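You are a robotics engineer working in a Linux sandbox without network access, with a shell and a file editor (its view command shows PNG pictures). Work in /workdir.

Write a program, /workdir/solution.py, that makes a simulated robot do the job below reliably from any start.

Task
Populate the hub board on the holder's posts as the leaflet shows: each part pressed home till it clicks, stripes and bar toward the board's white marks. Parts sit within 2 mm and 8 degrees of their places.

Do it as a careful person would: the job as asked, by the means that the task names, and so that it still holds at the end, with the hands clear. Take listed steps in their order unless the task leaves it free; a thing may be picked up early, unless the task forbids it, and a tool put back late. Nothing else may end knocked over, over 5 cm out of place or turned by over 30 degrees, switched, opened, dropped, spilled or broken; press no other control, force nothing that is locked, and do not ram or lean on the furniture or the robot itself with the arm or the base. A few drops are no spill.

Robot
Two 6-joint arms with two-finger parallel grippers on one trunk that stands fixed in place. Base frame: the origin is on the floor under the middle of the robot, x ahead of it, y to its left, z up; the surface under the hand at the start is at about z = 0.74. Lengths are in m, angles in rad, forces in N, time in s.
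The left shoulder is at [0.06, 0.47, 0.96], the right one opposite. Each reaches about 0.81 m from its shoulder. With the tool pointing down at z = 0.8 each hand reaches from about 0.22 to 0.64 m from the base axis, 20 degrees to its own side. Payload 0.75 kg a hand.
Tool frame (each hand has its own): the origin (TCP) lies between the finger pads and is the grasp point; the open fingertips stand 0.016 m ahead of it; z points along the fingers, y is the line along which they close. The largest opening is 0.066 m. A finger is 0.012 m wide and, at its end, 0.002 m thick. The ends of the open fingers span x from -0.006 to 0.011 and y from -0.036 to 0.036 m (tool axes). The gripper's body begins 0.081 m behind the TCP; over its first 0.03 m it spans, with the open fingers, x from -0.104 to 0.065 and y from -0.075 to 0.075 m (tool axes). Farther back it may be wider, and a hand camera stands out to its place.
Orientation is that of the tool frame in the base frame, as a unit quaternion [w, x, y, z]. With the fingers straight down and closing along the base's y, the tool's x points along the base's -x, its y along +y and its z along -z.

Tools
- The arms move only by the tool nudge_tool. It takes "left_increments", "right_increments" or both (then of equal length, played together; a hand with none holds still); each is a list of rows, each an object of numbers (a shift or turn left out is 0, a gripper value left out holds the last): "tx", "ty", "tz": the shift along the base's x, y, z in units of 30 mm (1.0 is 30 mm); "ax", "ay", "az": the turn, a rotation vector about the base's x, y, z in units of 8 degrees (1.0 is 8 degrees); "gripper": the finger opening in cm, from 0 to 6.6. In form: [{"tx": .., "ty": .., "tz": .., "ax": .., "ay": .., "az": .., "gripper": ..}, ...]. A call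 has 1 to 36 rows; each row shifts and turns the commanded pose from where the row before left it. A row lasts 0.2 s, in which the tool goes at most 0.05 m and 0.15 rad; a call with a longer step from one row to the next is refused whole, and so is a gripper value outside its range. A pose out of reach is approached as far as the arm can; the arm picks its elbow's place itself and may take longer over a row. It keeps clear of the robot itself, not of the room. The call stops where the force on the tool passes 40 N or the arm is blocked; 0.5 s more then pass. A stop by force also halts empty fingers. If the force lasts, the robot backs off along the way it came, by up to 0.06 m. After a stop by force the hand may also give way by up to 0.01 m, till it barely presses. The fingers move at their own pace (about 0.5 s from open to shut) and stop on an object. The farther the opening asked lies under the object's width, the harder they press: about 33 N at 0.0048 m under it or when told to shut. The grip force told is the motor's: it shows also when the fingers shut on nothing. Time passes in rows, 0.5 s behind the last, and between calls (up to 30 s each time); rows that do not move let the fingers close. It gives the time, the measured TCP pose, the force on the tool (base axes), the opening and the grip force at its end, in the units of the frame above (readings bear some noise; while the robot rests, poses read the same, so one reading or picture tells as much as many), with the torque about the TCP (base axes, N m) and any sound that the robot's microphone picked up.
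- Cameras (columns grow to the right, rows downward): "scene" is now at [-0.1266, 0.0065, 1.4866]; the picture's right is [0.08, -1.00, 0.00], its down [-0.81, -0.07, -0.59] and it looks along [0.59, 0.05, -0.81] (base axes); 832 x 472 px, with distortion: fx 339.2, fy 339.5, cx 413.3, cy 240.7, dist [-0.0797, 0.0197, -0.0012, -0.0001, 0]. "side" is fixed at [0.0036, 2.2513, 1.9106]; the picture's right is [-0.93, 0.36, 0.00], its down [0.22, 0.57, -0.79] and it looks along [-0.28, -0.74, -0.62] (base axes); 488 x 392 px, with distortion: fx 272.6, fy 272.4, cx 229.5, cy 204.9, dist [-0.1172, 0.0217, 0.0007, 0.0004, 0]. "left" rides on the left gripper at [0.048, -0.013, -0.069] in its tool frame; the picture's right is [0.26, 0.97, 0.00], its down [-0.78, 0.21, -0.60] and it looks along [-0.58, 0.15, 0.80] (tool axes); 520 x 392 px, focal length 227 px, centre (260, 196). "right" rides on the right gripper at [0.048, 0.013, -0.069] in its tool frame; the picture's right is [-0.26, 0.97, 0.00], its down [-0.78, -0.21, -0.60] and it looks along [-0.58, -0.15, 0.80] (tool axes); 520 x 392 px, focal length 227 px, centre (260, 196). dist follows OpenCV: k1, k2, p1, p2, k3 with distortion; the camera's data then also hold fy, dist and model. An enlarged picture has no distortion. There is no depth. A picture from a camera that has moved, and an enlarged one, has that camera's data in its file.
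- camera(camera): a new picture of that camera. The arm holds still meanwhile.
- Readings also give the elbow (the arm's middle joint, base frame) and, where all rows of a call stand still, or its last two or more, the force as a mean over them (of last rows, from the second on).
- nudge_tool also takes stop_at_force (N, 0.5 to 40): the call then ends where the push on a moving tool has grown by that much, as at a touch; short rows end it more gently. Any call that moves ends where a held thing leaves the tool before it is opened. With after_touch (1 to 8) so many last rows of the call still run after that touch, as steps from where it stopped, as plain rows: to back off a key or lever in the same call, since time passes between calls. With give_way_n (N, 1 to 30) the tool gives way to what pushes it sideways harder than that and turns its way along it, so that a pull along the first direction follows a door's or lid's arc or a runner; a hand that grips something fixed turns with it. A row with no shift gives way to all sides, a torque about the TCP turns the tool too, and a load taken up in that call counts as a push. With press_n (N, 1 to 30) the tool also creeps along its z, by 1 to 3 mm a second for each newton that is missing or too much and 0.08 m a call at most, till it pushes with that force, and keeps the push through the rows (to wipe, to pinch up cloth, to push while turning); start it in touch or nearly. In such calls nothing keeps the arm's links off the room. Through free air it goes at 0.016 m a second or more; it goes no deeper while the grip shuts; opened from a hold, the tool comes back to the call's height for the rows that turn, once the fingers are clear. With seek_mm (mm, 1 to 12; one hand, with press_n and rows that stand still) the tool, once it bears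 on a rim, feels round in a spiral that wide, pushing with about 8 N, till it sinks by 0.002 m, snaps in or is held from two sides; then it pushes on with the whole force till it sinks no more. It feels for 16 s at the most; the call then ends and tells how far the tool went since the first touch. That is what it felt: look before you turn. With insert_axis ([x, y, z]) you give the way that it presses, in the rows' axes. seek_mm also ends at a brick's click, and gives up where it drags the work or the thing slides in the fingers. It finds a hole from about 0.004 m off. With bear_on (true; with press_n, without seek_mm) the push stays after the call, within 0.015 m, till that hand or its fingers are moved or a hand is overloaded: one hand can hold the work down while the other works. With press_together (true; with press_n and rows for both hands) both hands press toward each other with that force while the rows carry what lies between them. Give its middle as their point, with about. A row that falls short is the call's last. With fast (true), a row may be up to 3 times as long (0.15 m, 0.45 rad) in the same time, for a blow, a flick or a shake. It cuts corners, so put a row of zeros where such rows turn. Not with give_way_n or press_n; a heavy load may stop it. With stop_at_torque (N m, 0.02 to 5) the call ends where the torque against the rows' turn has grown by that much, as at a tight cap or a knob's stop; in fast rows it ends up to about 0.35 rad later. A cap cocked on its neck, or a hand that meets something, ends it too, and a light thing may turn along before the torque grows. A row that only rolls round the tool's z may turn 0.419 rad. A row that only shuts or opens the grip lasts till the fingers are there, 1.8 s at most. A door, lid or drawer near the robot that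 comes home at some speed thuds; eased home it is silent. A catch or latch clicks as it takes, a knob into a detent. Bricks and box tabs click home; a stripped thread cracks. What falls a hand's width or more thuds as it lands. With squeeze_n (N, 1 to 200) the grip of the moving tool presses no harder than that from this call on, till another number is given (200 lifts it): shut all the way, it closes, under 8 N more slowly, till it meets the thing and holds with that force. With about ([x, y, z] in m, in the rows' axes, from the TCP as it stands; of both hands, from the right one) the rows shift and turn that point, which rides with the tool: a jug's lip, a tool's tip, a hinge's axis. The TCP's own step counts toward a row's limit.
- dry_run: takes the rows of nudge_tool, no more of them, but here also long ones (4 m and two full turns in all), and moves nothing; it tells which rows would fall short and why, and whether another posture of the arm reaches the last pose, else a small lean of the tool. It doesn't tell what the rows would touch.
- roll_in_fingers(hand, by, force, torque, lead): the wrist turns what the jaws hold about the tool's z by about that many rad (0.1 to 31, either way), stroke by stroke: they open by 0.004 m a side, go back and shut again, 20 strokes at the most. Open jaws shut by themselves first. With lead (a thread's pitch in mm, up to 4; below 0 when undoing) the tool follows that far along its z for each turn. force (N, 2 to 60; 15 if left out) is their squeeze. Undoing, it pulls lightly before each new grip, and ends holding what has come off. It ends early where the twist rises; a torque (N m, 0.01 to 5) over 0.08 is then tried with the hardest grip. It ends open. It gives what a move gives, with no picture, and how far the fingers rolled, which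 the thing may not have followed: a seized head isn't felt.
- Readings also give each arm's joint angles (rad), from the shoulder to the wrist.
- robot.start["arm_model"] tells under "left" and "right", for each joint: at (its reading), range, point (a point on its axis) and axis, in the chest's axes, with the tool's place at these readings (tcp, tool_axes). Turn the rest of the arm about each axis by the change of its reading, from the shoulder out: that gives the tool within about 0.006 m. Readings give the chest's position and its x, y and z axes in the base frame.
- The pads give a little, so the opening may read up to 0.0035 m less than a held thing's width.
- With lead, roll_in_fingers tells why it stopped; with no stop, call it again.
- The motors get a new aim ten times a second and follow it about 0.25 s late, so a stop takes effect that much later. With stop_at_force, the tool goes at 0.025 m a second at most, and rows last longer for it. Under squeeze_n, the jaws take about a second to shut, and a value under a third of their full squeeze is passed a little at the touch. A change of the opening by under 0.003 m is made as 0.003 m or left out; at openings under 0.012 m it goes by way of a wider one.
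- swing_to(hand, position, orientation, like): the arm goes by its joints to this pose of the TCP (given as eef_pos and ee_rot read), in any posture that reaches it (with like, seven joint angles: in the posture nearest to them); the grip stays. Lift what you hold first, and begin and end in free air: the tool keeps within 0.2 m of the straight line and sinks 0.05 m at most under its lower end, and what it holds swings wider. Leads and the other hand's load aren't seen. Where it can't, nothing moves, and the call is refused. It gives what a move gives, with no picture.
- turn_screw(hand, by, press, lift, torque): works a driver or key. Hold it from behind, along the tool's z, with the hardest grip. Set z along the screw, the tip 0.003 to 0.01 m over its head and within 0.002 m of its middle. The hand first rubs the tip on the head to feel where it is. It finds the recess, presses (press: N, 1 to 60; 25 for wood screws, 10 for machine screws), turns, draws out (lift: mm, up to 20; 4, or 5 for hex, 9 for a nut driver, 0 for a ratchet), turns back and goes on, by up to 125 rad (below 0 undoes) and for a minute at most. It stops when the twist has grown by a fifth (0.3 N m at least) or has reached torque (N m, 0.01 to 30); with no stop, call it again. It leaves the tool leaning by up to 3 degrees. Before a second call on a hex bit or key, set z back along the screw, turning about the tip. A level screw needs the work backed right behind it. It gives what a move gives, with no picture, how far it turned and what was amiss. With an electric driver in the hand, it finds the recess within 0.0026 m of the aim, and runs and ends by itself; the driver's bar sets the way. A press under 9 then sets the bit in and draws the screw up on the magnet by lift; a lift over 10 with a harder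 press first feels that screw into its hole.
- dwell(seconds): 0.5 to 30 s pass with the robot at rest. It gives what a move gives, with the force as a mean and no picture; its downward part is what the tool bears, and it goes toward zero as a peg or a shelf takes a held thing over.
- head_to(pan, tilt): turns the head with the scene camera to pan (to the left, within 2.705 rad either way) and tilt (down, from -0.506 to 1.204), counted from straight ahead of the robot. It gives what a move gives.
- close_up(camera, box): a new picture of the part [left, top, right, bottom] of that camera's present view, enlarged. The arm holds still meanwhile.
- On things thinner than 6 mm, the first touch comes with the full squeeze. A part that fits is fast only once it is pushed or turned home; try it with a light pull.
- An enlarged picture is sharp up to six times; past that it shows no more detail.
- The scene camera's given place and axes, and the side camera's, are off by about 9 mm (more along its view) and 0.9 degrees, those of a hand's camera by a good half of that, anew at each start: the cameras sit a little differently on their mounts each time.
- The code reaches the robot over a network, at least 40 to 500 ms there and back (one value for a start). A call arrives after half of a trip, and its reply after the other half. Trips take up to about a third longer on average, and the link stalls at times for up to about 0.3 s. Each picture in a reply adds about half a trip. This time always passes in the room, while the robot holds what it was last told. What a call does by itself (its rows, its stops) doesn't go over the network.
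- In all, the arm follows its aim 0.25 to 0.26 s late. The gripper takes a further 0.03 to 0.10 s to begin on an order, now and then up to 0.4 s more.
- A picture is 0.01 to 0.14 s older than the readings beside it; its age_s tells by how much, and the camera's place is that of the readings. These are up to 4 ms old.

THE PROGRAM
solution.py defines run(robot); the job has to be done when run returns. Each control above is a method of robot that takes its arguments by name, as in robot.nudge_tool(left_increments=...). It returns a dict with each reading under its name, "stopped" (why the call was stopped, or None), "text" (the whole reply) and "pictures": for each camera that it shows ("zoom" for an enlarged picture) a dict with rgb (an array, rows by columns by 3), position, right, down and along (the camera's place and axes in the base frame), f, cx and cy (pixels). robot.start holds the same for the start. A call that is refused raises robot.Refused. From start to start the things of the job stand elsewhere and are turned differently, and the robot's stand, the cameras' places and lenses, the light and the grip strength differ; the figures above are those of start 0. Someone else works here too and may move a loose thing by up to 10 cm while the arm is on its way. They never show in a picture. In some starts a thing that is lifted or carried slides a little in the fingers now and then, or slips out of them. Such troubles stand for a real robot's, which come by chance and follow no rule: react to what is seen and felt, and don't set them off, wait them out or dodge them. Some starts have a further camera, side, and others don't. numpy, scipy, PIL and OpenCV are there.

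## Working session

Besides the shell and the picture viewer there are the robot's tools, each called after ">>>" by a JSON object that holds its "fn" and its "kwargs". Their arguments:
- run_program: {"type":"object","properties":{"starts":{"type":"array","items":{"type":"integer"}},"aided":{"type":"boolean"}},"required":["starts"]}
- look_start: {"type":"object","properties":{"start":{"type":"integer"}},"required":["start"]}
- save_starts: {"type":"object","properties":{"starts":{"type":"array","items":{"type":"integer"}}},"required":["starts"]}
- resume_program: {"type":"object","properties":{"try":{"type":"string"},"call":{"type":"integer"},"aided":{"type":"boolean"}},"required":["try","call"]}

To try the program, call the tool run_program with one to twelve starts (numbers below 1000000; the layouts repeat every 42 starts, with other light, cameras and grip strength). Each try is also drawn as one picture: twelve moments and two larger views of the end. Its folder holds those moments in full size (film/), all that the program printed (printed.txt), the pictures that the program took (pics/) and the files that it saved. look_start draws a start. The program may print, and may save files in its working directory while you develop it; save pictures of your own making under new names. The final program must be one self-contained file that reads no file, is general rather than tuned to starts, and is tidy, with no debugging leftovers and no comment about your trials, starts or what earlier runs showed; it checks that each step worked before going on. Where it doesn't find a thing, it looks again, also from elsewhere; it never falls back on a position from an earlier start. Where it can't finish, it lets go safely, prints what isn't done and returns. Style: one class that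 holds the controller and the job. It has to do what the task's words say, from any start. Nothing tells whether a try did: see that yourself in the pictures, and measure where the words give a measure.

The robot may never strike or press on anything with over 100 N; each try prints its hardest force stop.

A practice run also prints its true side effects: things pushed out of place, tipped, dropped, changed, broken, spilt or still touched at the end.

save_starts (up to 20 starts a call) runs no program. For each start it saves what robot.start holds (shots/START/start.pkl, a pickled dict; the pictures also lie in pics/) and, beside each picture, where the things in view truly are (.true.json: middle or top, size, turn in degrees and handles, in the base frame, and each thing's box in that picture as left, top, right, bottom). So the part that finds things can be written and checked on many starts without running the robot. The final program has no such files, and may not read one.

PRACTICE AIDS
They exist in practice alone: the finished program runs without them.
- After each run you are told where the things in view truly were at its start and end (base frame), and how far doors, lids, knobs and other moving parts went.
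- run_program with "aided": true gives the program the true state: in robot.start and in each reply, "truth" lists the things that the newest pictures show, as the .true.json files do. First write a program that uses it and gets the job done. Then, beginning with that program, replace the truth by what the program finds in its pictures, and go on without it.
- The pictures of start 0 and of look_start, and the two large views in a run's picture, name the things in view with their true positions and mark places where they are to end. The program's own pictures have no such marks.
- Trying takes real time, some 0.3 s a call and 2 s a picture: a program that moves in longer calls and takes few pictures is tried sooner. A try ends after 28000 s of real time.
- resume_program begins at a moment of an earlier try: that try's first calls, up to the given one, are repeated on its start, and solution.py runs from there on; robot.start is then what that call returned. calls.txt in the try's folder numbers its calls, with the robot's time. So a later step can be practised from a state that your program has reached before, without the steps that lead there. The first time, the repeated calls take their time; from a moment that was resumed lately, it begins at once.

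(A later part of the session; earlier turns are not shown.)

View /workdir/tmp/m2.png

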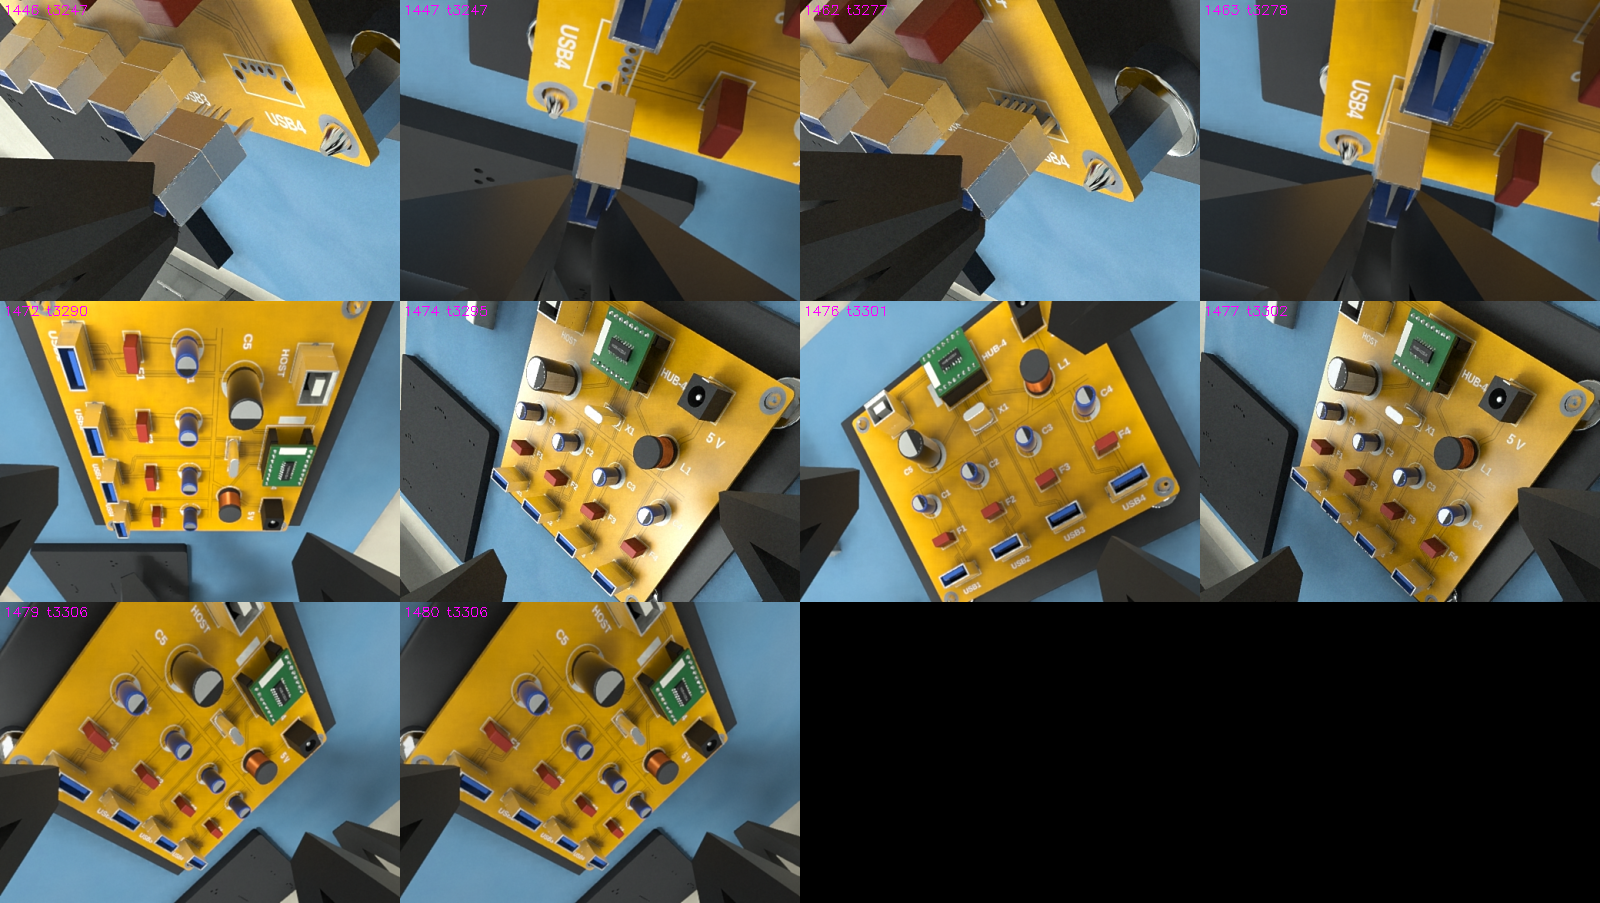

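View /workdir/tmp/m.png

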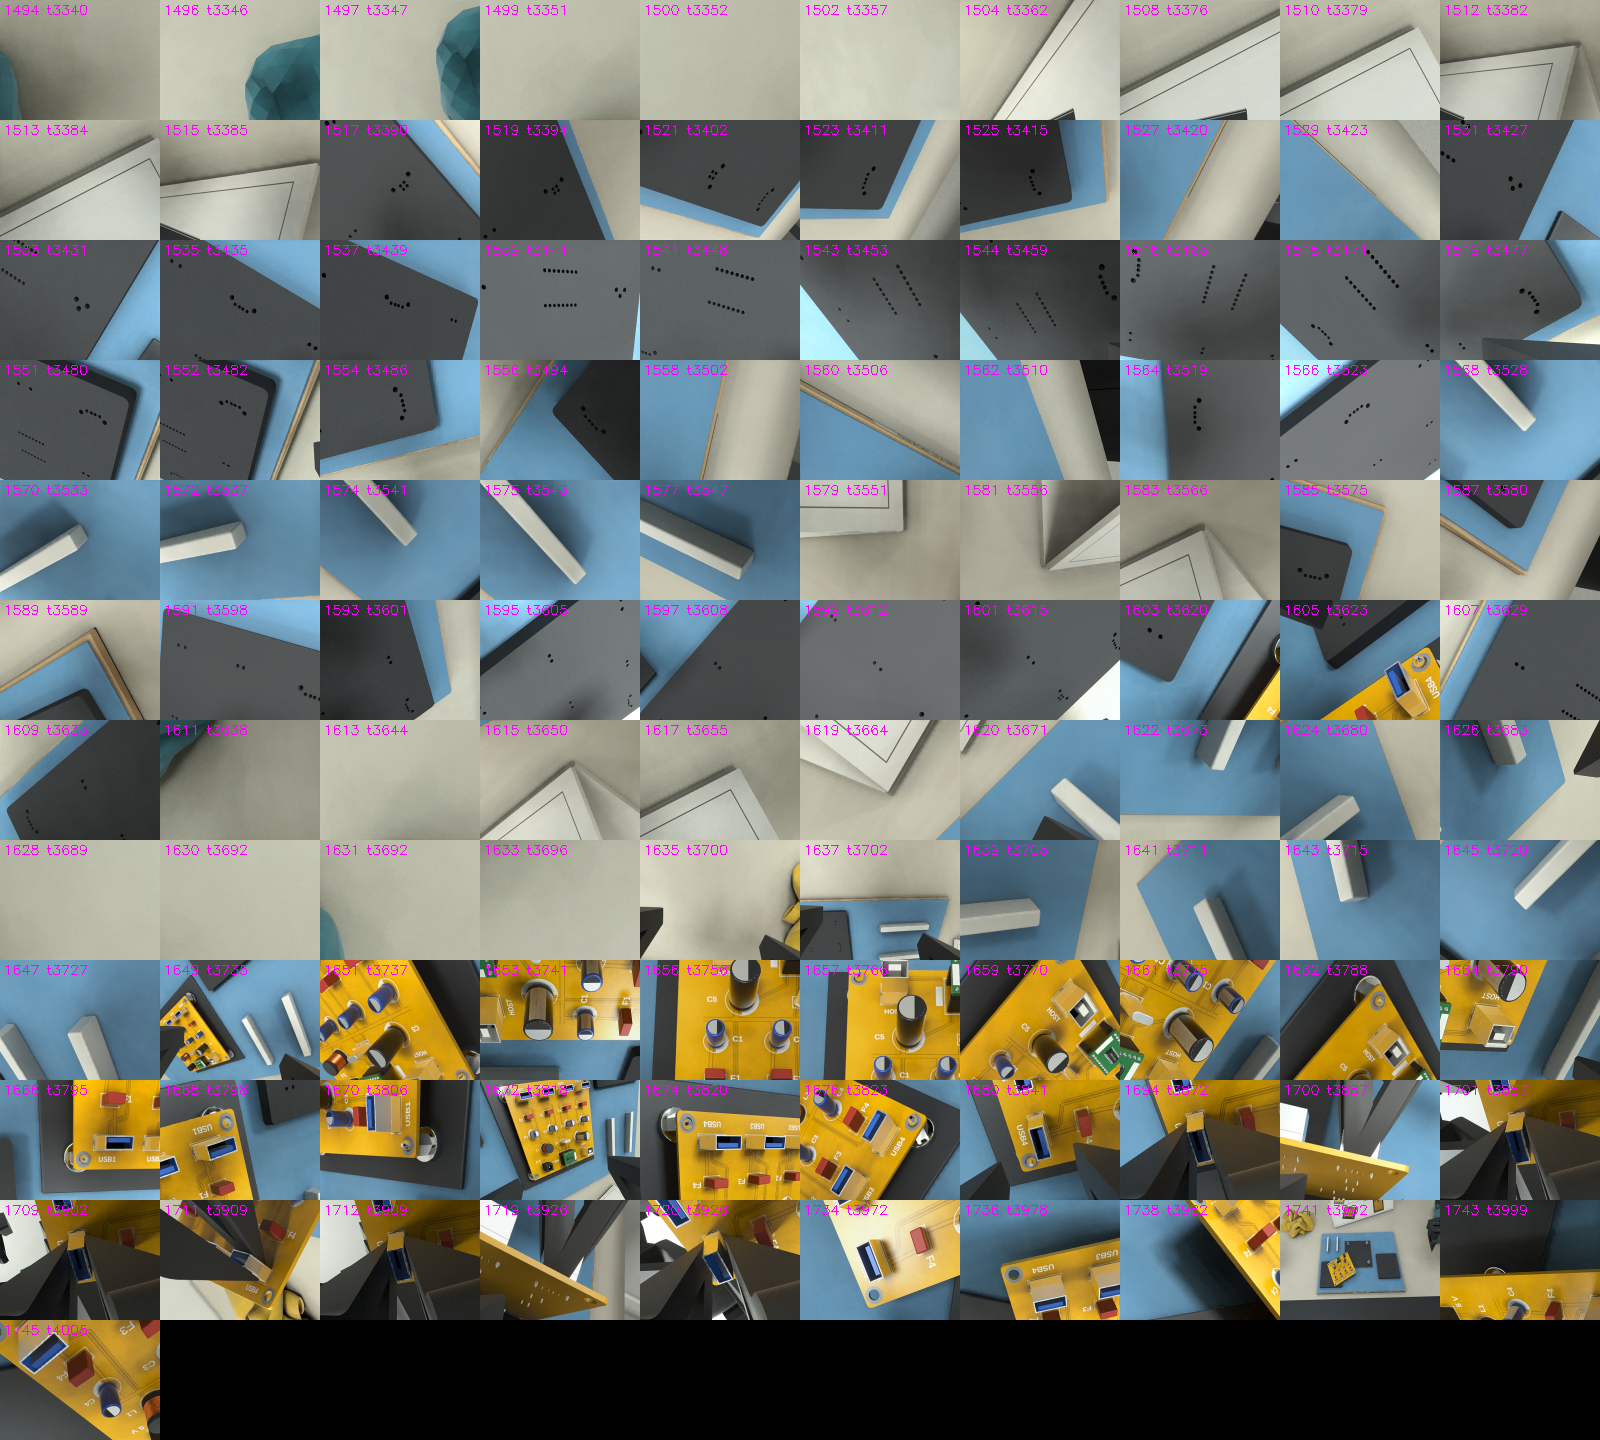

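```bash
cd /workdir; cat src/g_parts*
```

```text
    def views_of_hold(self, hand, watched=None):
        """Views of a held part from the hand's own camera and from the other's, the latter lined up on the fingers."""
        arm = self.arms[hand]
        point = middle_of(arm.part.kind, self.tool(hand) @ arm.part.hold)
        pictures = [self.picture(hand, point, 46)]
        if watched:
            watched.screens = self.screens(HANDS)
            offset, found = register(view_of(watched, point, 25), finger_model(arm.gap), self.tool(hand), 3)
            watched.camera = shift(-offset * (found > 4)) @ watched.camera
            pictures.append(watched)
        return [view_of(picture, point, 25, aim) for picture, aim in zip(pictures, (.1, .5))]

    def fit_hold(self, hand, views, from_below=False):
        """Find how a part sits in a hand; true if the views show that clearly.

        How the coil is turned about its axis shows only from below; other views leave that as it is.
        """
        arm, tool = self.arms[hand], self.tool(hand)
        kind, hold = arm.part.kind, arm.part.hold
        model, blind, rocks = part_model(kind), kind == 'coil' and not from_below, kind == 'chip' or arm.squeeze != FIRM
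        rolls = [0.] if blind or not PARTS[kind].round else np.arange(0, np.pi, .2) if from_below else np.arange(-.6, .7, .3)
        pivots, rolls = grid(np.arange(-.72, .73, .08), rolls)
        near = about(spin(EY, pivots), TIP - 3 * EZ) @ hold @ spin(EZ, rolls)
        spread = doubt([.06, .2, .06] if rocks else [.015, .2, .015], [1.5, .4, 1.5], tool)
        spread[:3, :3] += .2 ** 2 * rolls.any() * np.outer(*[(tool @ hold)[:3, 2]] * 2)
        fits = []
        for guesses, reach in ((near, 4), (hold_guesses(kind, arm.gap), 9)):
            holds = inverse(tool) @ search(model, tool @ guesses, views, reach, keep=8)
            aside = apply(holds, PARTS[kind].size[2] / 2 * EZ)[:, 1]
            holds = np.concatenate([[hold], shift(-np.outer(aside - np.clip(aside, -.7, .7), EY)) @ holds])
            holds = np.concatenate([holds, *lookalikes(kind, holds[:2, None])])
            fits += refine(model, tool @ (holds if rocks else squared(kind, holds)), views, doubt=spread)
            fit = max(fits, key=lambda fit: fit.score - norm(middle_of(kind, fit.pose) - middle_of(kind, tool @ hold))
                      - 4 * norm(twist(inverse(tool @ hold) @ fit.pose) * [1, 1, 1 - .7 * from_below]))
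            if fit.share > .42:
                arm.part.hold = inverse(tool) @ fit.pose @ spin(EZ, -blind * twist(inverse(tool @ hold) @ fit.pose)[2])
                return True
        return False

    def check_hold(self, hand):
        """Measure a hand's hold, with the other hand's help if need be; if that fails, the hold counts as unknown."""
        part = self.arms[hand].part
        part.known = False
        made_out = self.fit_hold(hand, self.views_of_hold(hand)) and self.setbacks < 1
        for _ in range(2):
            if not made_out:
                made_out = self.fit_hold(hand, self.views_of_hold(hand, self.watch(hand)))
                self.setbacks += not made_out
        part.known = self.check_pins(hand) if made_out and part.kind == 'coil' else made_out

    def check_pins(self, hand):
        """Measure a hold with the part's pins turned toward the other hand's camera; true if that succeeds."""
        other, part = OTHER[hand], self.arms[hand].part
        around, slant = grid(np.arange(12) * np.pi / 6, (.55, .7))
        views = self.mount(other) @ spin(EX, .4) @ shift(150 * EZ) @ spin(EZ, around) @ spin(EX, slant)
        meeting = self.plan_meeting(hand, hold_set(views, 0., 0.), 0)
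        if meeting is None:
            return False
        self.make_room(hand, meeting.q, 50)
        self.travel(hand, meeting.q)
        T = self.tool(hand) @ part.hold
        self.travel(other, self.solve(other, T @ inverse(meeting.offer.hold)), 66)
        return self.fit_hold(hand, self.views_of_hold(hand, self.picture(other, middle_of(part.kind, T), 46)), True)

    def make_room(self, hand, q, distance):
        """Park the other arm if it is within some distance of where this one is to go."""
        if self.apart(hand, q) < distance:
            self.park(OTHER[hand])

    def watch(self, hand, marks=()):
        """A picture, by the other hand, of the part that this one holds and of some further places."""
        arm = self.arms[hand]
        kind, T = arm.part.kind, self.tool(hand) @ arm.part.hold
        pins = np.array([(x, y, -3.) for x, y in PARTS[kind].pins])[[0, 1, -2, -1]]
        marks = np.vstack([apply(T, np.vstack([pins, np.outer((.2, .5, .8), PARTS[kind].size[2] * EZ)])), *marks])
        return self.look(middle_of(kind, T), 46, [self.lens(hand)], (135, 170, 210), (.3, .5, .75), marks)

    # ------------------------------------------------------------ planning

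    def open_seats(self):
        """The seats still to fill, in the leaflet's order and within a step from the robot's middle outward."""
        side = self.plates['mat'][1, 3]
        return [seat for step in STEPS for seat in sorted(step, key=lambda seat: abs(side - seat[1]))
                if seat not in self.filled]

    def seat_poses(self, seat):
        return [self.plates['board'] @ seat_pose(seat) @ spin(EZ, i * np.pi) for i in range(PARTS[seat[0]].turns)]

    def rate_at_seat(self, hand, holds, seat, clearance=1.6):
        """The holds by which a hand can press a part home, with the way round that it then sits."""
        holds = with_cost(holds, pressing_cost(holds) + 7 * wobbly(seat[0], holds.width), index=np.arange(len(holds.cost)))
        return joined([self.rate(hand, with_cost(holds, 0., way_round=np.full(len(holds.cost), i)), T, clearance)
                       for i, T in enumerate(self.seat_poses(seat))])

    def takers(self, seat):
        """For each hand, a varied choice of the holds by which it can press a part home."""
        rated = {hand: self.rate_at_seat(hand, upright_holds(seat[0]), seat) for hand in HANDS}
        return {hand: subset(holds, self.cheapest(holds.cost, 700, 4.)) for hand, holds in rated.items()}

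    def plan_pick(self, part, seat, takers, relay):
        """The cheapest way to bring a loose part to a seat: its cost, and the hand and the hold to begin with.

        Relay is the cost of laying the part down once more on the way.
        """
        self.map_room(part)
        plans = [Record(cost=np.inf)]
        for hand in HANDS:
            picks = self.rate(hand, picking_holds(part.kind, part.pose), part.pose)
            cost, direct = picks.cost + relay, self.rate_at_seat(hand, picks, seat)
            np.minimum.at(cost, direct.index, direct.cost)
            covered = apply(inverse(picks.hold), TIP - 4 * EZ)[:, 2] - 3 * picks.hold[:, 2, 2]
            sample = np.concatenate([self.cheapest(picks.cost + k * covered, 8, 2.5) for k in (1.2, .5, .2, 0)])
            for i in sample if len(takers[OTHER[hand]].cost) else ():
                if picks.cost[i] + HANDOVER_COST < cost.min():
                    onward = takers[OTHER[hand]].cost + crossing_cost(picks.hold[i], picks.width[i], takers[OTHER[hand]])
                    cost[i] = min(cost[i], picks.cost[i] + HANDOVER_COST + np.sort(onward)[:3].mean())
            plans += [Record(cost=cost[i], hand=hand, part=part, pick=subset(picks, i), rough=False)
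                      for i in self.cheapest(cost)]
        if min(plan.cost for plan in plans) > relay + 6:
            plans.append(self.plan_lift(part, relay))
        self.map_room()
        return min(plans, key=lambda plan: plan.cost)

    def plan_lift(self, part, relay=0.):
        """The cheapest way to lift a loose part only to lay it down elsewhere."""
        self.map_room(part)
        plans = [Record(cost=np.inf)]
        for rough, hand in product((False, True), HANDS):
            if not rough or min(plan.cost for plan in plans) > relay + 8:
                picks = (self.rough_picks(hand, part) if rough
                         else self.rate(hand, picking_holds(part.kind, part.pose), part.pose))
                plans += [Record(cost=picks.cost[i] + relay, hand=hand, part=part, pick=subset(picks, i), rough=rough)
                          for i in self.cheapest(picks.cost)]
        self.map_room()
        return min(plans, key=lambda plan: plan.cost)

    def rough_picks(self, hand, part):
        """Grips from any side on a part that is hard to get at, found by varying the best ones again and again."""
        points, centre = hull_points(part.kind), apply(part.pose, PARTS[part.kind].size[2] / 2 * EZ)
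        tools = shift(centre) @ level_tools(np.arange(24) * np.pi / 12, np.arange(-1, 1.1, .2)) @ shift(-TIP)
        for spread in (1.4, 1.2, 1., 1., .7, .5, .3):
            steps = self.random.normal(0, spread, (1600, 6))
            tools = self.random.choice(tools, len(steps)) @ about(shift(2.5 * steps[:, :3]) @ turn(.1 * steps[:, 3:]), TIP)
            across = apply(inverse(tools) @ part.pose, points)[..., 1]
            tools, width = tools @ shift(np.outer((across.max(1) + across.min(1)) / 2, EY)), np.ceil(np.ptp(across, axis=1))
            holds, room = inverse(tools) @ part.pose, np.tile(headroom(self.reliefs[3], tools, FINE_BODY_SKIN) / 2, (2, 1))
            for w in np.unique(width):
                room[0, width == w] = headroom(self.reliefs[0], tools[width == w], finger_skin(w - 1, 7.))
            skew = 1 - np.abs(holds[:, 1, :3]).max(1)
            cost = (5 + strain(hand, self.solve(hand, tools)) + 15 * skew + 12 * tools[:, 2, 1] ** 2
                    + 30 / (bite(part.kind, holds)[0] + .1) + 3 * np.maximum(2 - room, 0).sum(0))
            best = np.argsort(cost)[:50]
            picks = Record(tool=tools[best], hold=holds[best], width=width[best], cost=cost[best], travel=np.full(50, 6.))
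            tools = picks.tool
        return with_cost(picks, np.where(room[:, best].min(0) > -2.5, 0, np.inf))

    def plan_meeting(self, giver, offers, standoff=STANDOFF):
        """Where the hands best meet, and by which of the holds on offer the other one comes to the part; or None."""
        taker, part = OTHER[giver], self.arms[giver].part
        x, y, z = grid(self.plates['mat'][0, 3] - np.array([110, 70]), (-45, 0, 45), (795, 820, 850, 880))
        T = pose(Rotation.random(9000, self.random).as_matrix(), np.c_[x, y, z][self.random.integers(len(x), size=9000)])

        def postures(hand, tools):
            (near, near_cost), (far, far_cost) = (self.in_free_air(hand, tools @ shift(-back * EZ))
                                                  for back in (0, standoff))
            cost = (near_cost + far_cost) / 2 + .15 * np.abs(near - self.arms[hand].q).max(1)
            return near, far, np.where(np.abs(near - far).max(1) < .6, cost, np.inf)
        q, _, cost = postures(giver, T @ inverse(part.hold))
        live, plans = cost < 3, []
        T, q, cost = T[live], q[live], cost[live] + (T[live, 2, 3] - 795) / 50
        for offer in (subset(offers, i) for i in self.cheapest(offers.cost, 14, 1.)):
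            near, far, total = postures(taker, T @ inverse(offer.hold))
            total += offer.cost + cost
            total[(self.apart(taker, near, q, 3) < 3) | (self.apart(taker, far, q) < 14)] = np.inf
            plans += [Record(cost=total[i], offer=offer, q=q[i]) for i in self.cheapest(total)]
        return min(plans, key=lambda plan: plan.cost, default=None)

    def free_places(self):
        """A few level, open places in front of the holder, the best first."""
        mat = self.plates['mat']
        u, v = grid(np.arange(-200, 201, 8), np.arange(-135, 1, 8))
        places = apply(mat, np.c_[u, v, 0 * u])
        places[:, 2] = height_at(self.ground, places)
        radii = np.array([9, 13, 18, 24, 30])
        around = places[:, None, None] + radii[:, None, None] * direction(np.arange(18) * np.pi / 9)
        rise = height_at(self.reliefs[3], around) - places[:, 2, None, None]
        level = (height_at(self.ground, around[:, :2]) > places[:, 2, None, None] - .5).all((1, 2))
        room = np.cumprod((rise < .5).all(2), 1).sum(1) * level
        taken = (within(footprint(self.plates['holder'], HOLDER_SIZE)[:, :2], places[:, :2], 14)
                 | (height_at(self.reliefs[12], places) > np.minimum(places[:, 2], FOAM_TOP) + 1))
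        cost = np.where((room > 1) & ~taken, -room, np.inf)
        return [places[i] for y in (-70, 0, 70) for i in self.cheapest(cost + norm(places[:, :2] - (370, y)) / 50)]

    # ------------------------------------------------------------ handling the parts

    def pick_up(self, plan):
        """Take a loose part, after a last look at it from the hand that comes for it.

        One that stands in the board's holes is drawn out with a light grip, so that it does not jam. A wobbly hold is
        looked at before the lift, and taken deeper if it is shallow.
        """
        hand, part, pick, arm = plan.hand, plan.part, plan.pick, self.arms[plan.hand]
        up = unit(EZ - pick.tool[:3, 1] * pick.tool[2, 1])
        self.travel(hand, self.solve(hand, shift(35 * up) @ pick.tool), pick.width + 18)
        point = middle_of(part.kind, part.pose)
        fit = track(part_model(part.kind), part.pose, [view_of(self.picture(hand, point, 50), point, 25, .05)], 5,
                    doubt([.03, .03, .06], [2.5, 2.5, .15]))
        self.loose = [other for other in self.loose if other is not part]
        self.losses.append((part.kind, point))
        self.map_room()
        if fit.share < .45:
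            raise RuntimeError(f'a {part.kind} is not where it was')
        turned = about(spin(EZ, twist(fit.pose @ inverse(part.pose))[2]), point)
        T = shift(middle_of(part.kind, fit.pose) - point) @ turned @ pick.tool
        T[2, 3] = pick.tool[2, 3]
        pins = apply(part.pose, hull_points(part.kind)[:2])
        in_foam = part.pose[2, 2] > .6 and (np.abs(height_at(self.ground, pins) - FOAM_TOP) < 1).any()
        in_holes = (pins[:, 2] < height_at(self.reliefs[0], pins) - 1.2).any() and not in_foam and self.setbacks < 2
        shaky = wobbly(part.kind, pick.width)
        squeeze = GENTLE if plan.rough or shaky else FIRM
        for deeper in (.4, 1.1, 1.8) if shaky else (0.,):
            self.close_on(hand, shift(-deeper * EZ) @ T, pick.width, pick.travel, -12 * up, plan.rough,
                          GENTLE if in_holes else squeeze)
            hold = inverse(self.tool(hand)) @ fit.pose
            hold[1, 3] -= apply(hold, PARTS[part.kind].size[2] / 2 * EZ)[1] * (not plan.rough)
            arm.part = Record(kind=part.kind, hold=hold, known=False if plan.rough else None, pins_seen=False)
            if not (shaky and self.fit_hold(hand, self.views_of_hold(hand))) or bite(part.kind, arm.part.hold[None])[0] > 4:
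                break
            self.let_go(hand, pick.travel)
        else:
            raise RuntimeError(f'the fingers get no hold of a {part.kind}')
        self.losses.pop()
        if in_foam:
< truncated lines 236-316 >
...np.inf:
            self.withdraw(taker, -40 * goal[:3, 2])
            raise RuntimeError(f'a {part.kind} cannot be handed over as it is held')
        offer, T = subset(takers, cost.argmin()), seen_from @ inverse(picture.camera) @ T
        goal = T @ inverse(offer.hold)
        self.close_on(taker, goal, offer.width, 7, 11 * goal[:3, 2])
        self.arms[taker].part = Record(kind=part.kind, hold=inverse(self.tool(taker)) @ T, known=None,
                                       pins_seen=part.pins_seen)
        self.arms[taker].part.hold[1, 3] = offer.hold[1, 3]
        self.let_go(giver, 6)
        self.draw_apart(giver)

    # ------------------------------------------------------------ seating a part

    def measure_at_seat(self, hand, seat, pulled_from=None):
        """Measure the board and the held part in the same two views; true if the part is made out.

        If the board has come up with a part that was pulled at, the part is put back and let go.
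        """
        arm, model, (width, depth, height) = self.arms[hand], board_model(self.filled), PARTS[seat[0]].size
        holes = apply(self.seat_poses(seat)[0], np.array([(x, y, 1.) for x, y in PARTS[seat[0]].pins[:2]]))
        arm.squeeze = FIRM
        self.grip(hand, 0)
        if arm.gap < 1.5:
            raise RuntimeError(f'a {seat[0]} has slipped out')
        views = self.views_of_hold(hand, self.watch(hand, holes))
        bounds = np.array([-width, width, -depth, depth, 0, 2 * height]) / 2
        body = placed(self.tool(hand) @ arm.part.hold, [box_solid(bounds)])
        beside = [Record(**{**vars(view), 'screens': view.screens + placed(inverse(view.camera), body)}) for view in views]
        fit = track(model, self.plates['board'], beside, 4, doubt([.002, .002, .02], [3, 3, 1.5]))
        if fit.share < .42 or abs(fit.pose[2, 3] - BOARD_ON_POSTS) > 3.5:
            if pulled_from is not None:
                self.follow(hand, [self.straight(hand, self.tool(hand), pulled_from)], 6., learning=0)
                self.abandon(hand, 4)
            self.withdraw(hand, 30 * EZ)
            self.park(hand)
            self.sight_holder()
            self.plates['board'] = self.board_home()
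            self.map_room()
            raise RuntimeError('the board is not where it was')
        self.plates['board'], self.plates['holder'] = fit.pose, fit.pose @ shift((HOLDER_TOP - BOARD_ON_POSTS) * EZ)
        self.map_room()
        for view, print_view in zip(views, beside):
            view.camera, view.doubt = shift(-register(print_view, model, fit.pose, 1.)[0]) @ view.camera, .08
        return self.fit_hold(hand, views)

    def feel_in(self, hand, home, wander):
        """Tap the pins on the board, correcting each tap by the last, until they drop into their holes."""
        arm = self.arms[hand]
        length = pin_length(arm.part.kind)
        for gain in (.6, .5, .45, .4, .4, .35, .35, .35):
            aside = np.r_[self.random.normal(0, wander, 2), 0]
            goal = shift(aside + (length - TAP_DEPTH) * EZ) @ home @ inverse(arm.part.hold)
            self.come_in(hand, goal, -(TAP_DEPTH + 4) * EZ, 0)
            error = apply(self.tool(hand) @ arm.part.hold, -length * EZ) - home[:3, 3]
            if error[2] < -1.6:
                return
            arm.bias = arm.bias - np.r_[(error - aside)[:2] * gain, error[2] > .6]

    def press(self, hand, point, way, step=3):
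        """Press straight down with a point of the tool, in steps of some N, till there is a snap or it has sunk by way."""
        arm, snaps = self.arms[hand], self.snaps
        q, start = arm.q, apply(self.tool(hand), point)
        give = -jacobian(hand, q + arm.calibration[:6], point)[2] / STIFFNESS
        with suppress(RuntimeError):
            for force in range(8, 43 + 3 * step, step):
                self.send(hand, [q + force * give], rest=1)
                moved = apply(self.tool(hand), point) - start
                if self.snaps > snaps or norm(arm.force) > 27 + 3 * step or moved[2] < -way or norm(moved[:2]) > 2.5:
                    break
        self.send(hand, [arm.q], rest=1)

    def press_on_top(self, hand, seat, travel):
        """Let go of a part that stands in its holes, and press it home with the shut fingertips."""
        T, snaps = self.tool(hand), self.snaps
        edge = TIP + np.clip(-T[2, 0] / .1, -1, 1) * (TIP_HIGH - TIP_LOW) / 2 * EX
        top = apply(self.seat_poses(seat)[0], (hull_points(seat[0])[:, 2].max() + 1.5) * EZ)
        T = shift(top - apply(T, edge)) @ T
        self.abandon(hand, travel)
        self.withdraw(hand, (T[2, 3] + 10 - self.tool(hand)[2, 3]) * EZ)
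        self.grip(hand, 0)
        for step in (3, 5, 9):
            self.settle(hand, shift(4 * EZ) @ T, -8 * EZ, .8, 8)
            self.come_in(hand, shift(-2 * EZ) @ T, -8 * EZ, 0)
            self.press(hand, edge, 3.5, step)
            self.withdraw(hand, 8 * EZ)
            if self.snaps > snaps:
                return
        raise RuntimeError(f'a {seat[0]} does not snap')

    def work_in(self, hand, seat, option):
        """Bring the held part over its seat, feel it into its holes and press it till it is home.

        A part that stands in its holes but resists is gripped anew, so that it can straighten, and at last pressed
        on its top.
        """
        arm, kind, snaps, presses, pulled_from = self.arms[hand], seat[0], self.snaps, 0, None
        length = pin_length(kind)
        self.travel(hand, self.solve(hand, shift(28 * EZ) @ option.tool))
        self.come_in(hand, shift((length + 5) * EZ) @ option.tool, -7 * EZ)
        for attempt in range(12):
            made_out, pulled_from = self.measure_at_seat(hand, seat, pulled_from), None
            home = self.seat_poses(seat)[option.way_round]
            offset = inverse(home) @ self.tool(hand) @ arm.part.hold
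            tips = apply(offset, -length * EZ)
            leeway = 2.2 if tips[2] < -2 and kind != 'chip' else 1.
            entered = tips[2] < -1.2 and norm(tips[:2]) < leeway and abs(twist(offset)[2]) < .09
            if self.snaps > snaps:
                return
            if entered and presses == 2 and offset[2, 3] < .5:      # flush without a snap: it is held the wrong way up
                break
            if entered and presses == 2 and tips[2] < -2.2:
                return self.press_on_top(hand, seat, option.travel)
            if entered and presses < 2:
                if presses and tips[2] < -2:
                    self.grip(hand, arm.gap + 4)
                    self.grip(hand, 0)
                self.press(hand, arm.part.hold[:3, 3], offset[2, 3] + 1)
                presses += 1
            elif tips[2] < -1:
                presses, pulled_from = 0, self.tool(hand)
                outward = home[:3, 1] * np.clip(tips[1], -2, 2) * (kind == 'chip')
                self.withdraw(hand, (4 - tips[2]) * EZ + outward)
            elif not made_out:
                raise RuntimeError(f'the held {kind} is not made out')
            elif option.way_round in self.rate_at_seat(hand, one_hold(kind, arm.part.hold), seat, -.3).way_round:
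                presses, hover = 0, shift((length + 2.2) * EZ) @ home @ inverse(arm.part.hold)
                self.make_room(hand, self.solve(hand, hover), 8)
                self.settle(hand, hover, -8 * EZ, 1.1)
                self.feel_in(hand, home, .05 * attempt + .01)
            else:
                raise RuntimeError(f'the hold of a {kind} does not suit its seat')
            if self.snaps > snaps:
                return
        arm.part.known = False
        raise RuntimeError(f'a {kind} does not go into its holes')

    def insert(self, hand, seat, option):
        """Seat the held part and let it go."""
        snaps = self.snaps
        try:
            self.work_in(hand, seat, option)
        except RuntimeError:
            if self.snaps == snaps:
                raise
        self.filled += (seat,)
        self.map_room()
        self.let_go(hand, option.travel)
        self.withdraw(hand, 32 * EZ)

    def advance(self, seat):
        """Take the next step toward filling a seat; true once it is filled."""
        if seat in self.filled:
            return True
        kind, hand, relay = seat[0], self.carrier(), RELAY_COST + 3 * min(self.setbacks, 3)
        if hand is None:
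            parts, takers = self.search_for(kind), self.takers(seat)
            plans = [self.plan_pick(part, seat, takers, relay) for part in parts]
            plan = min(plans, key=lambda plan: plan.cost, default=Record(cost=np.inf))
            if plan.cost == np.inf:
                raise RuntimeError(f'no {kind} is within reach')
            return self.pick_up(plan)
        part = self.arms[hand].part
        if part.known is None:
            self.check_hold(hand)
        if part.known and part.kind == kind:
            options = self.rate_at_seat(hand, one_hold(kind, part.hold), seat, .2)
            takers = self.rate_at_seat(OTHER[hand], upright_holds(kind), seat)
            offers = with_cost(takers, crossing_cost(part.hold, self.arms[hand].gap + 1, takers))
            if options.cost.min(initial=np.inf) < min(offers.cost.min(initial=np.inf) + HANDOVER_COST, relay) + 3:
                if kind in KEYED and not part.pins_seen:
                    part.known = part.pins_seen = self.check_pins(hand)
                    return False
                return self.insert(hand, seat, subset(options, options.cost.argmin()))
            meeting = self.plan_meeting(hand, offers)
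            if meeting:
                meeting.takers = takers
                return self.hand_over(hand, meeting)
        self.setbacks += .5
        return self.put_down(hand)

    # ------------------------------------------------------------ the whole job

    def bring_near(self):
        """Take the next step toward moving the parts that the growing board would cut off; true when none is left."""
        if self.carrier():
            return self.put_down(self.carrier())
        self.survey()
        board, filled, plans = self.plates['board'], self.filled, []
        for part in self.loose if self.setbacks < 5 else ():
            if apply(inverse(self.plates['holder']), part.pose[:3, 3])[1] > -75:
                last = max(i for i, step in enumerate(STEPS) if any(seat[0] == part.kind for seat in step))
                self.plates['board'], self.filled = self.board_home(), tuple(sum(STEPS[:last + 1], []))
                later = self.plan_lift(part).cost
                self.plates['board'], self.filled = board, filled
                plan = self.plan_lift(part)
                plans += [plan] if later > max(9, plan.cost + 2) else []
        return self.pick_up(min(plans, key=lambda plan: plan.cost)) if plans else True

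    def inspect(self):
        """Look the board over from several sides; a part that never shows on its seat does not count as fitted."""
        board, unseen, pictures = self.plates['board'], set(self.filled), []
        while len(pictures) < (6 if unseen else 2):
            picture = self.look(board[:3, 3], 140, pictures[-3:], (170, 200), (.9, 1.2))
            offset, _ = register(view_of(picture, board[:3, 3], 70), board_model(self.filled), board, 4)
            picture.camera = shift(-offset) @ picture.camera
            pictures.append(picture)
            for seat in list(unseen):
                T = board @ seat_pose(seat)
                view = view_of(picture, middle_of(seat[0], T), 22, .05)
                if refine(part_model(seat[0]), T[None], [view], doubt=doubt(.03, .4))[0].share > .4:
                    unseen.remove(seat)
        self.filled = tuple(seat for seat in self.filled if seat not in unseen)
        if unseen:
            raise RuntimeError('not all parts show on their seats')
        return True

    def fit_parts(self):
        """Fill the open seats; true once all parts show on theirs."""
        for seat in self.open_seats():
            self.persist(30, self.advance, seat)
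        return self.inspect()

    def stand_clear(self):
        """Take the next step toward having both hands empty and parked; true once they are."""
        hand = self.carrier()
        if hand:
            return self.lower_board(hand) if self.arms[hand].part.kind == 'board' else self.put_down(hand)
        self.park_both()
        return True

    def recover(self):
        """After a setback, find out what the hands still hold, and bring them clear of each other and of the table."""
        for hand, arm in self.arms.items():
            if arm.part is not None:
                self.grip(hand, 0)
                if arm.gap > 1.5:
                    arm.part.known = arm.part.known and None
                    continue
                if arm.part.kind == 'board':
                    self.plates['board'] = self.tool(hand) @ arm.part.hold
                    self.plates['board'][2, 3] = BOARD_ON_RISERS
                else:
                    self.losses.append((arm.part.kind, apply(self.tool(hand), TIP)))
            if arm.pinching or arm.part is not None:
                self.let_go(hand, 5)
        if norm(apply(self.tool('left'), TIP) - apply(self.tool('right'), TIP)) < STANDOFF - 15:
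            self.draw_apart(OTHER[self.carrier() or 'left'])
        for hand, arm in self.arms.items():
            if self.lowest(hand, arm.q) < SAFE_HEIGHT - 25:
                self.make_room(hand, self.solve(hand, shift(30 * EZ) @ self.tool(hand)), 5)
                self.withdraw(hand, 30 * EZ)

    def persist(self, tries, step, *arguments):
        """Repeat a step until it tells that its aim is met, recovering from what goes wrong."""
        self.setbacks, trouble = 0, None
        for _ in range(tries):
            try:
                if trouble:
                    self.recover()
                trouble = None
                if step(*arguments):
                    return
            except (RuntimeError, ValueError, self.robot.Refused) as error:
                self.setbacks, trouble = self.setbacks + 1, error
        raise RuntimeError(trouble or 'a step took too many tries')

    def assemble(self):
        """Do the whole job, or as much of it as can be done."""
        try:
            self.persist(4, self.calibrate)
            self.persist(4, self.survey, set(PARTS), .17)
            self.persist(24, self.bring_near)
            self.persist(16, self.mount_board)
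            self.persist(4, self.survey, set(PARTS))
            self.persist(24, self.bring_near)
            self.persist(3, self.fit_parts)
        except (RuntimeError, TimeoutError) as trouble:
            print(f"Not done, as {trouble}: {', '.join(seat[0] for seat in SEATS if seat not in self.filled)}.")
        self.deadline = np.inf
        try:
            self.persist(8, self.stand_clear)
        except RuntimeError as trouble:
            print(f'The hands are not clear, as {trouble}.')


def run(robot):
    HubAssembler(robot).assemble()
```

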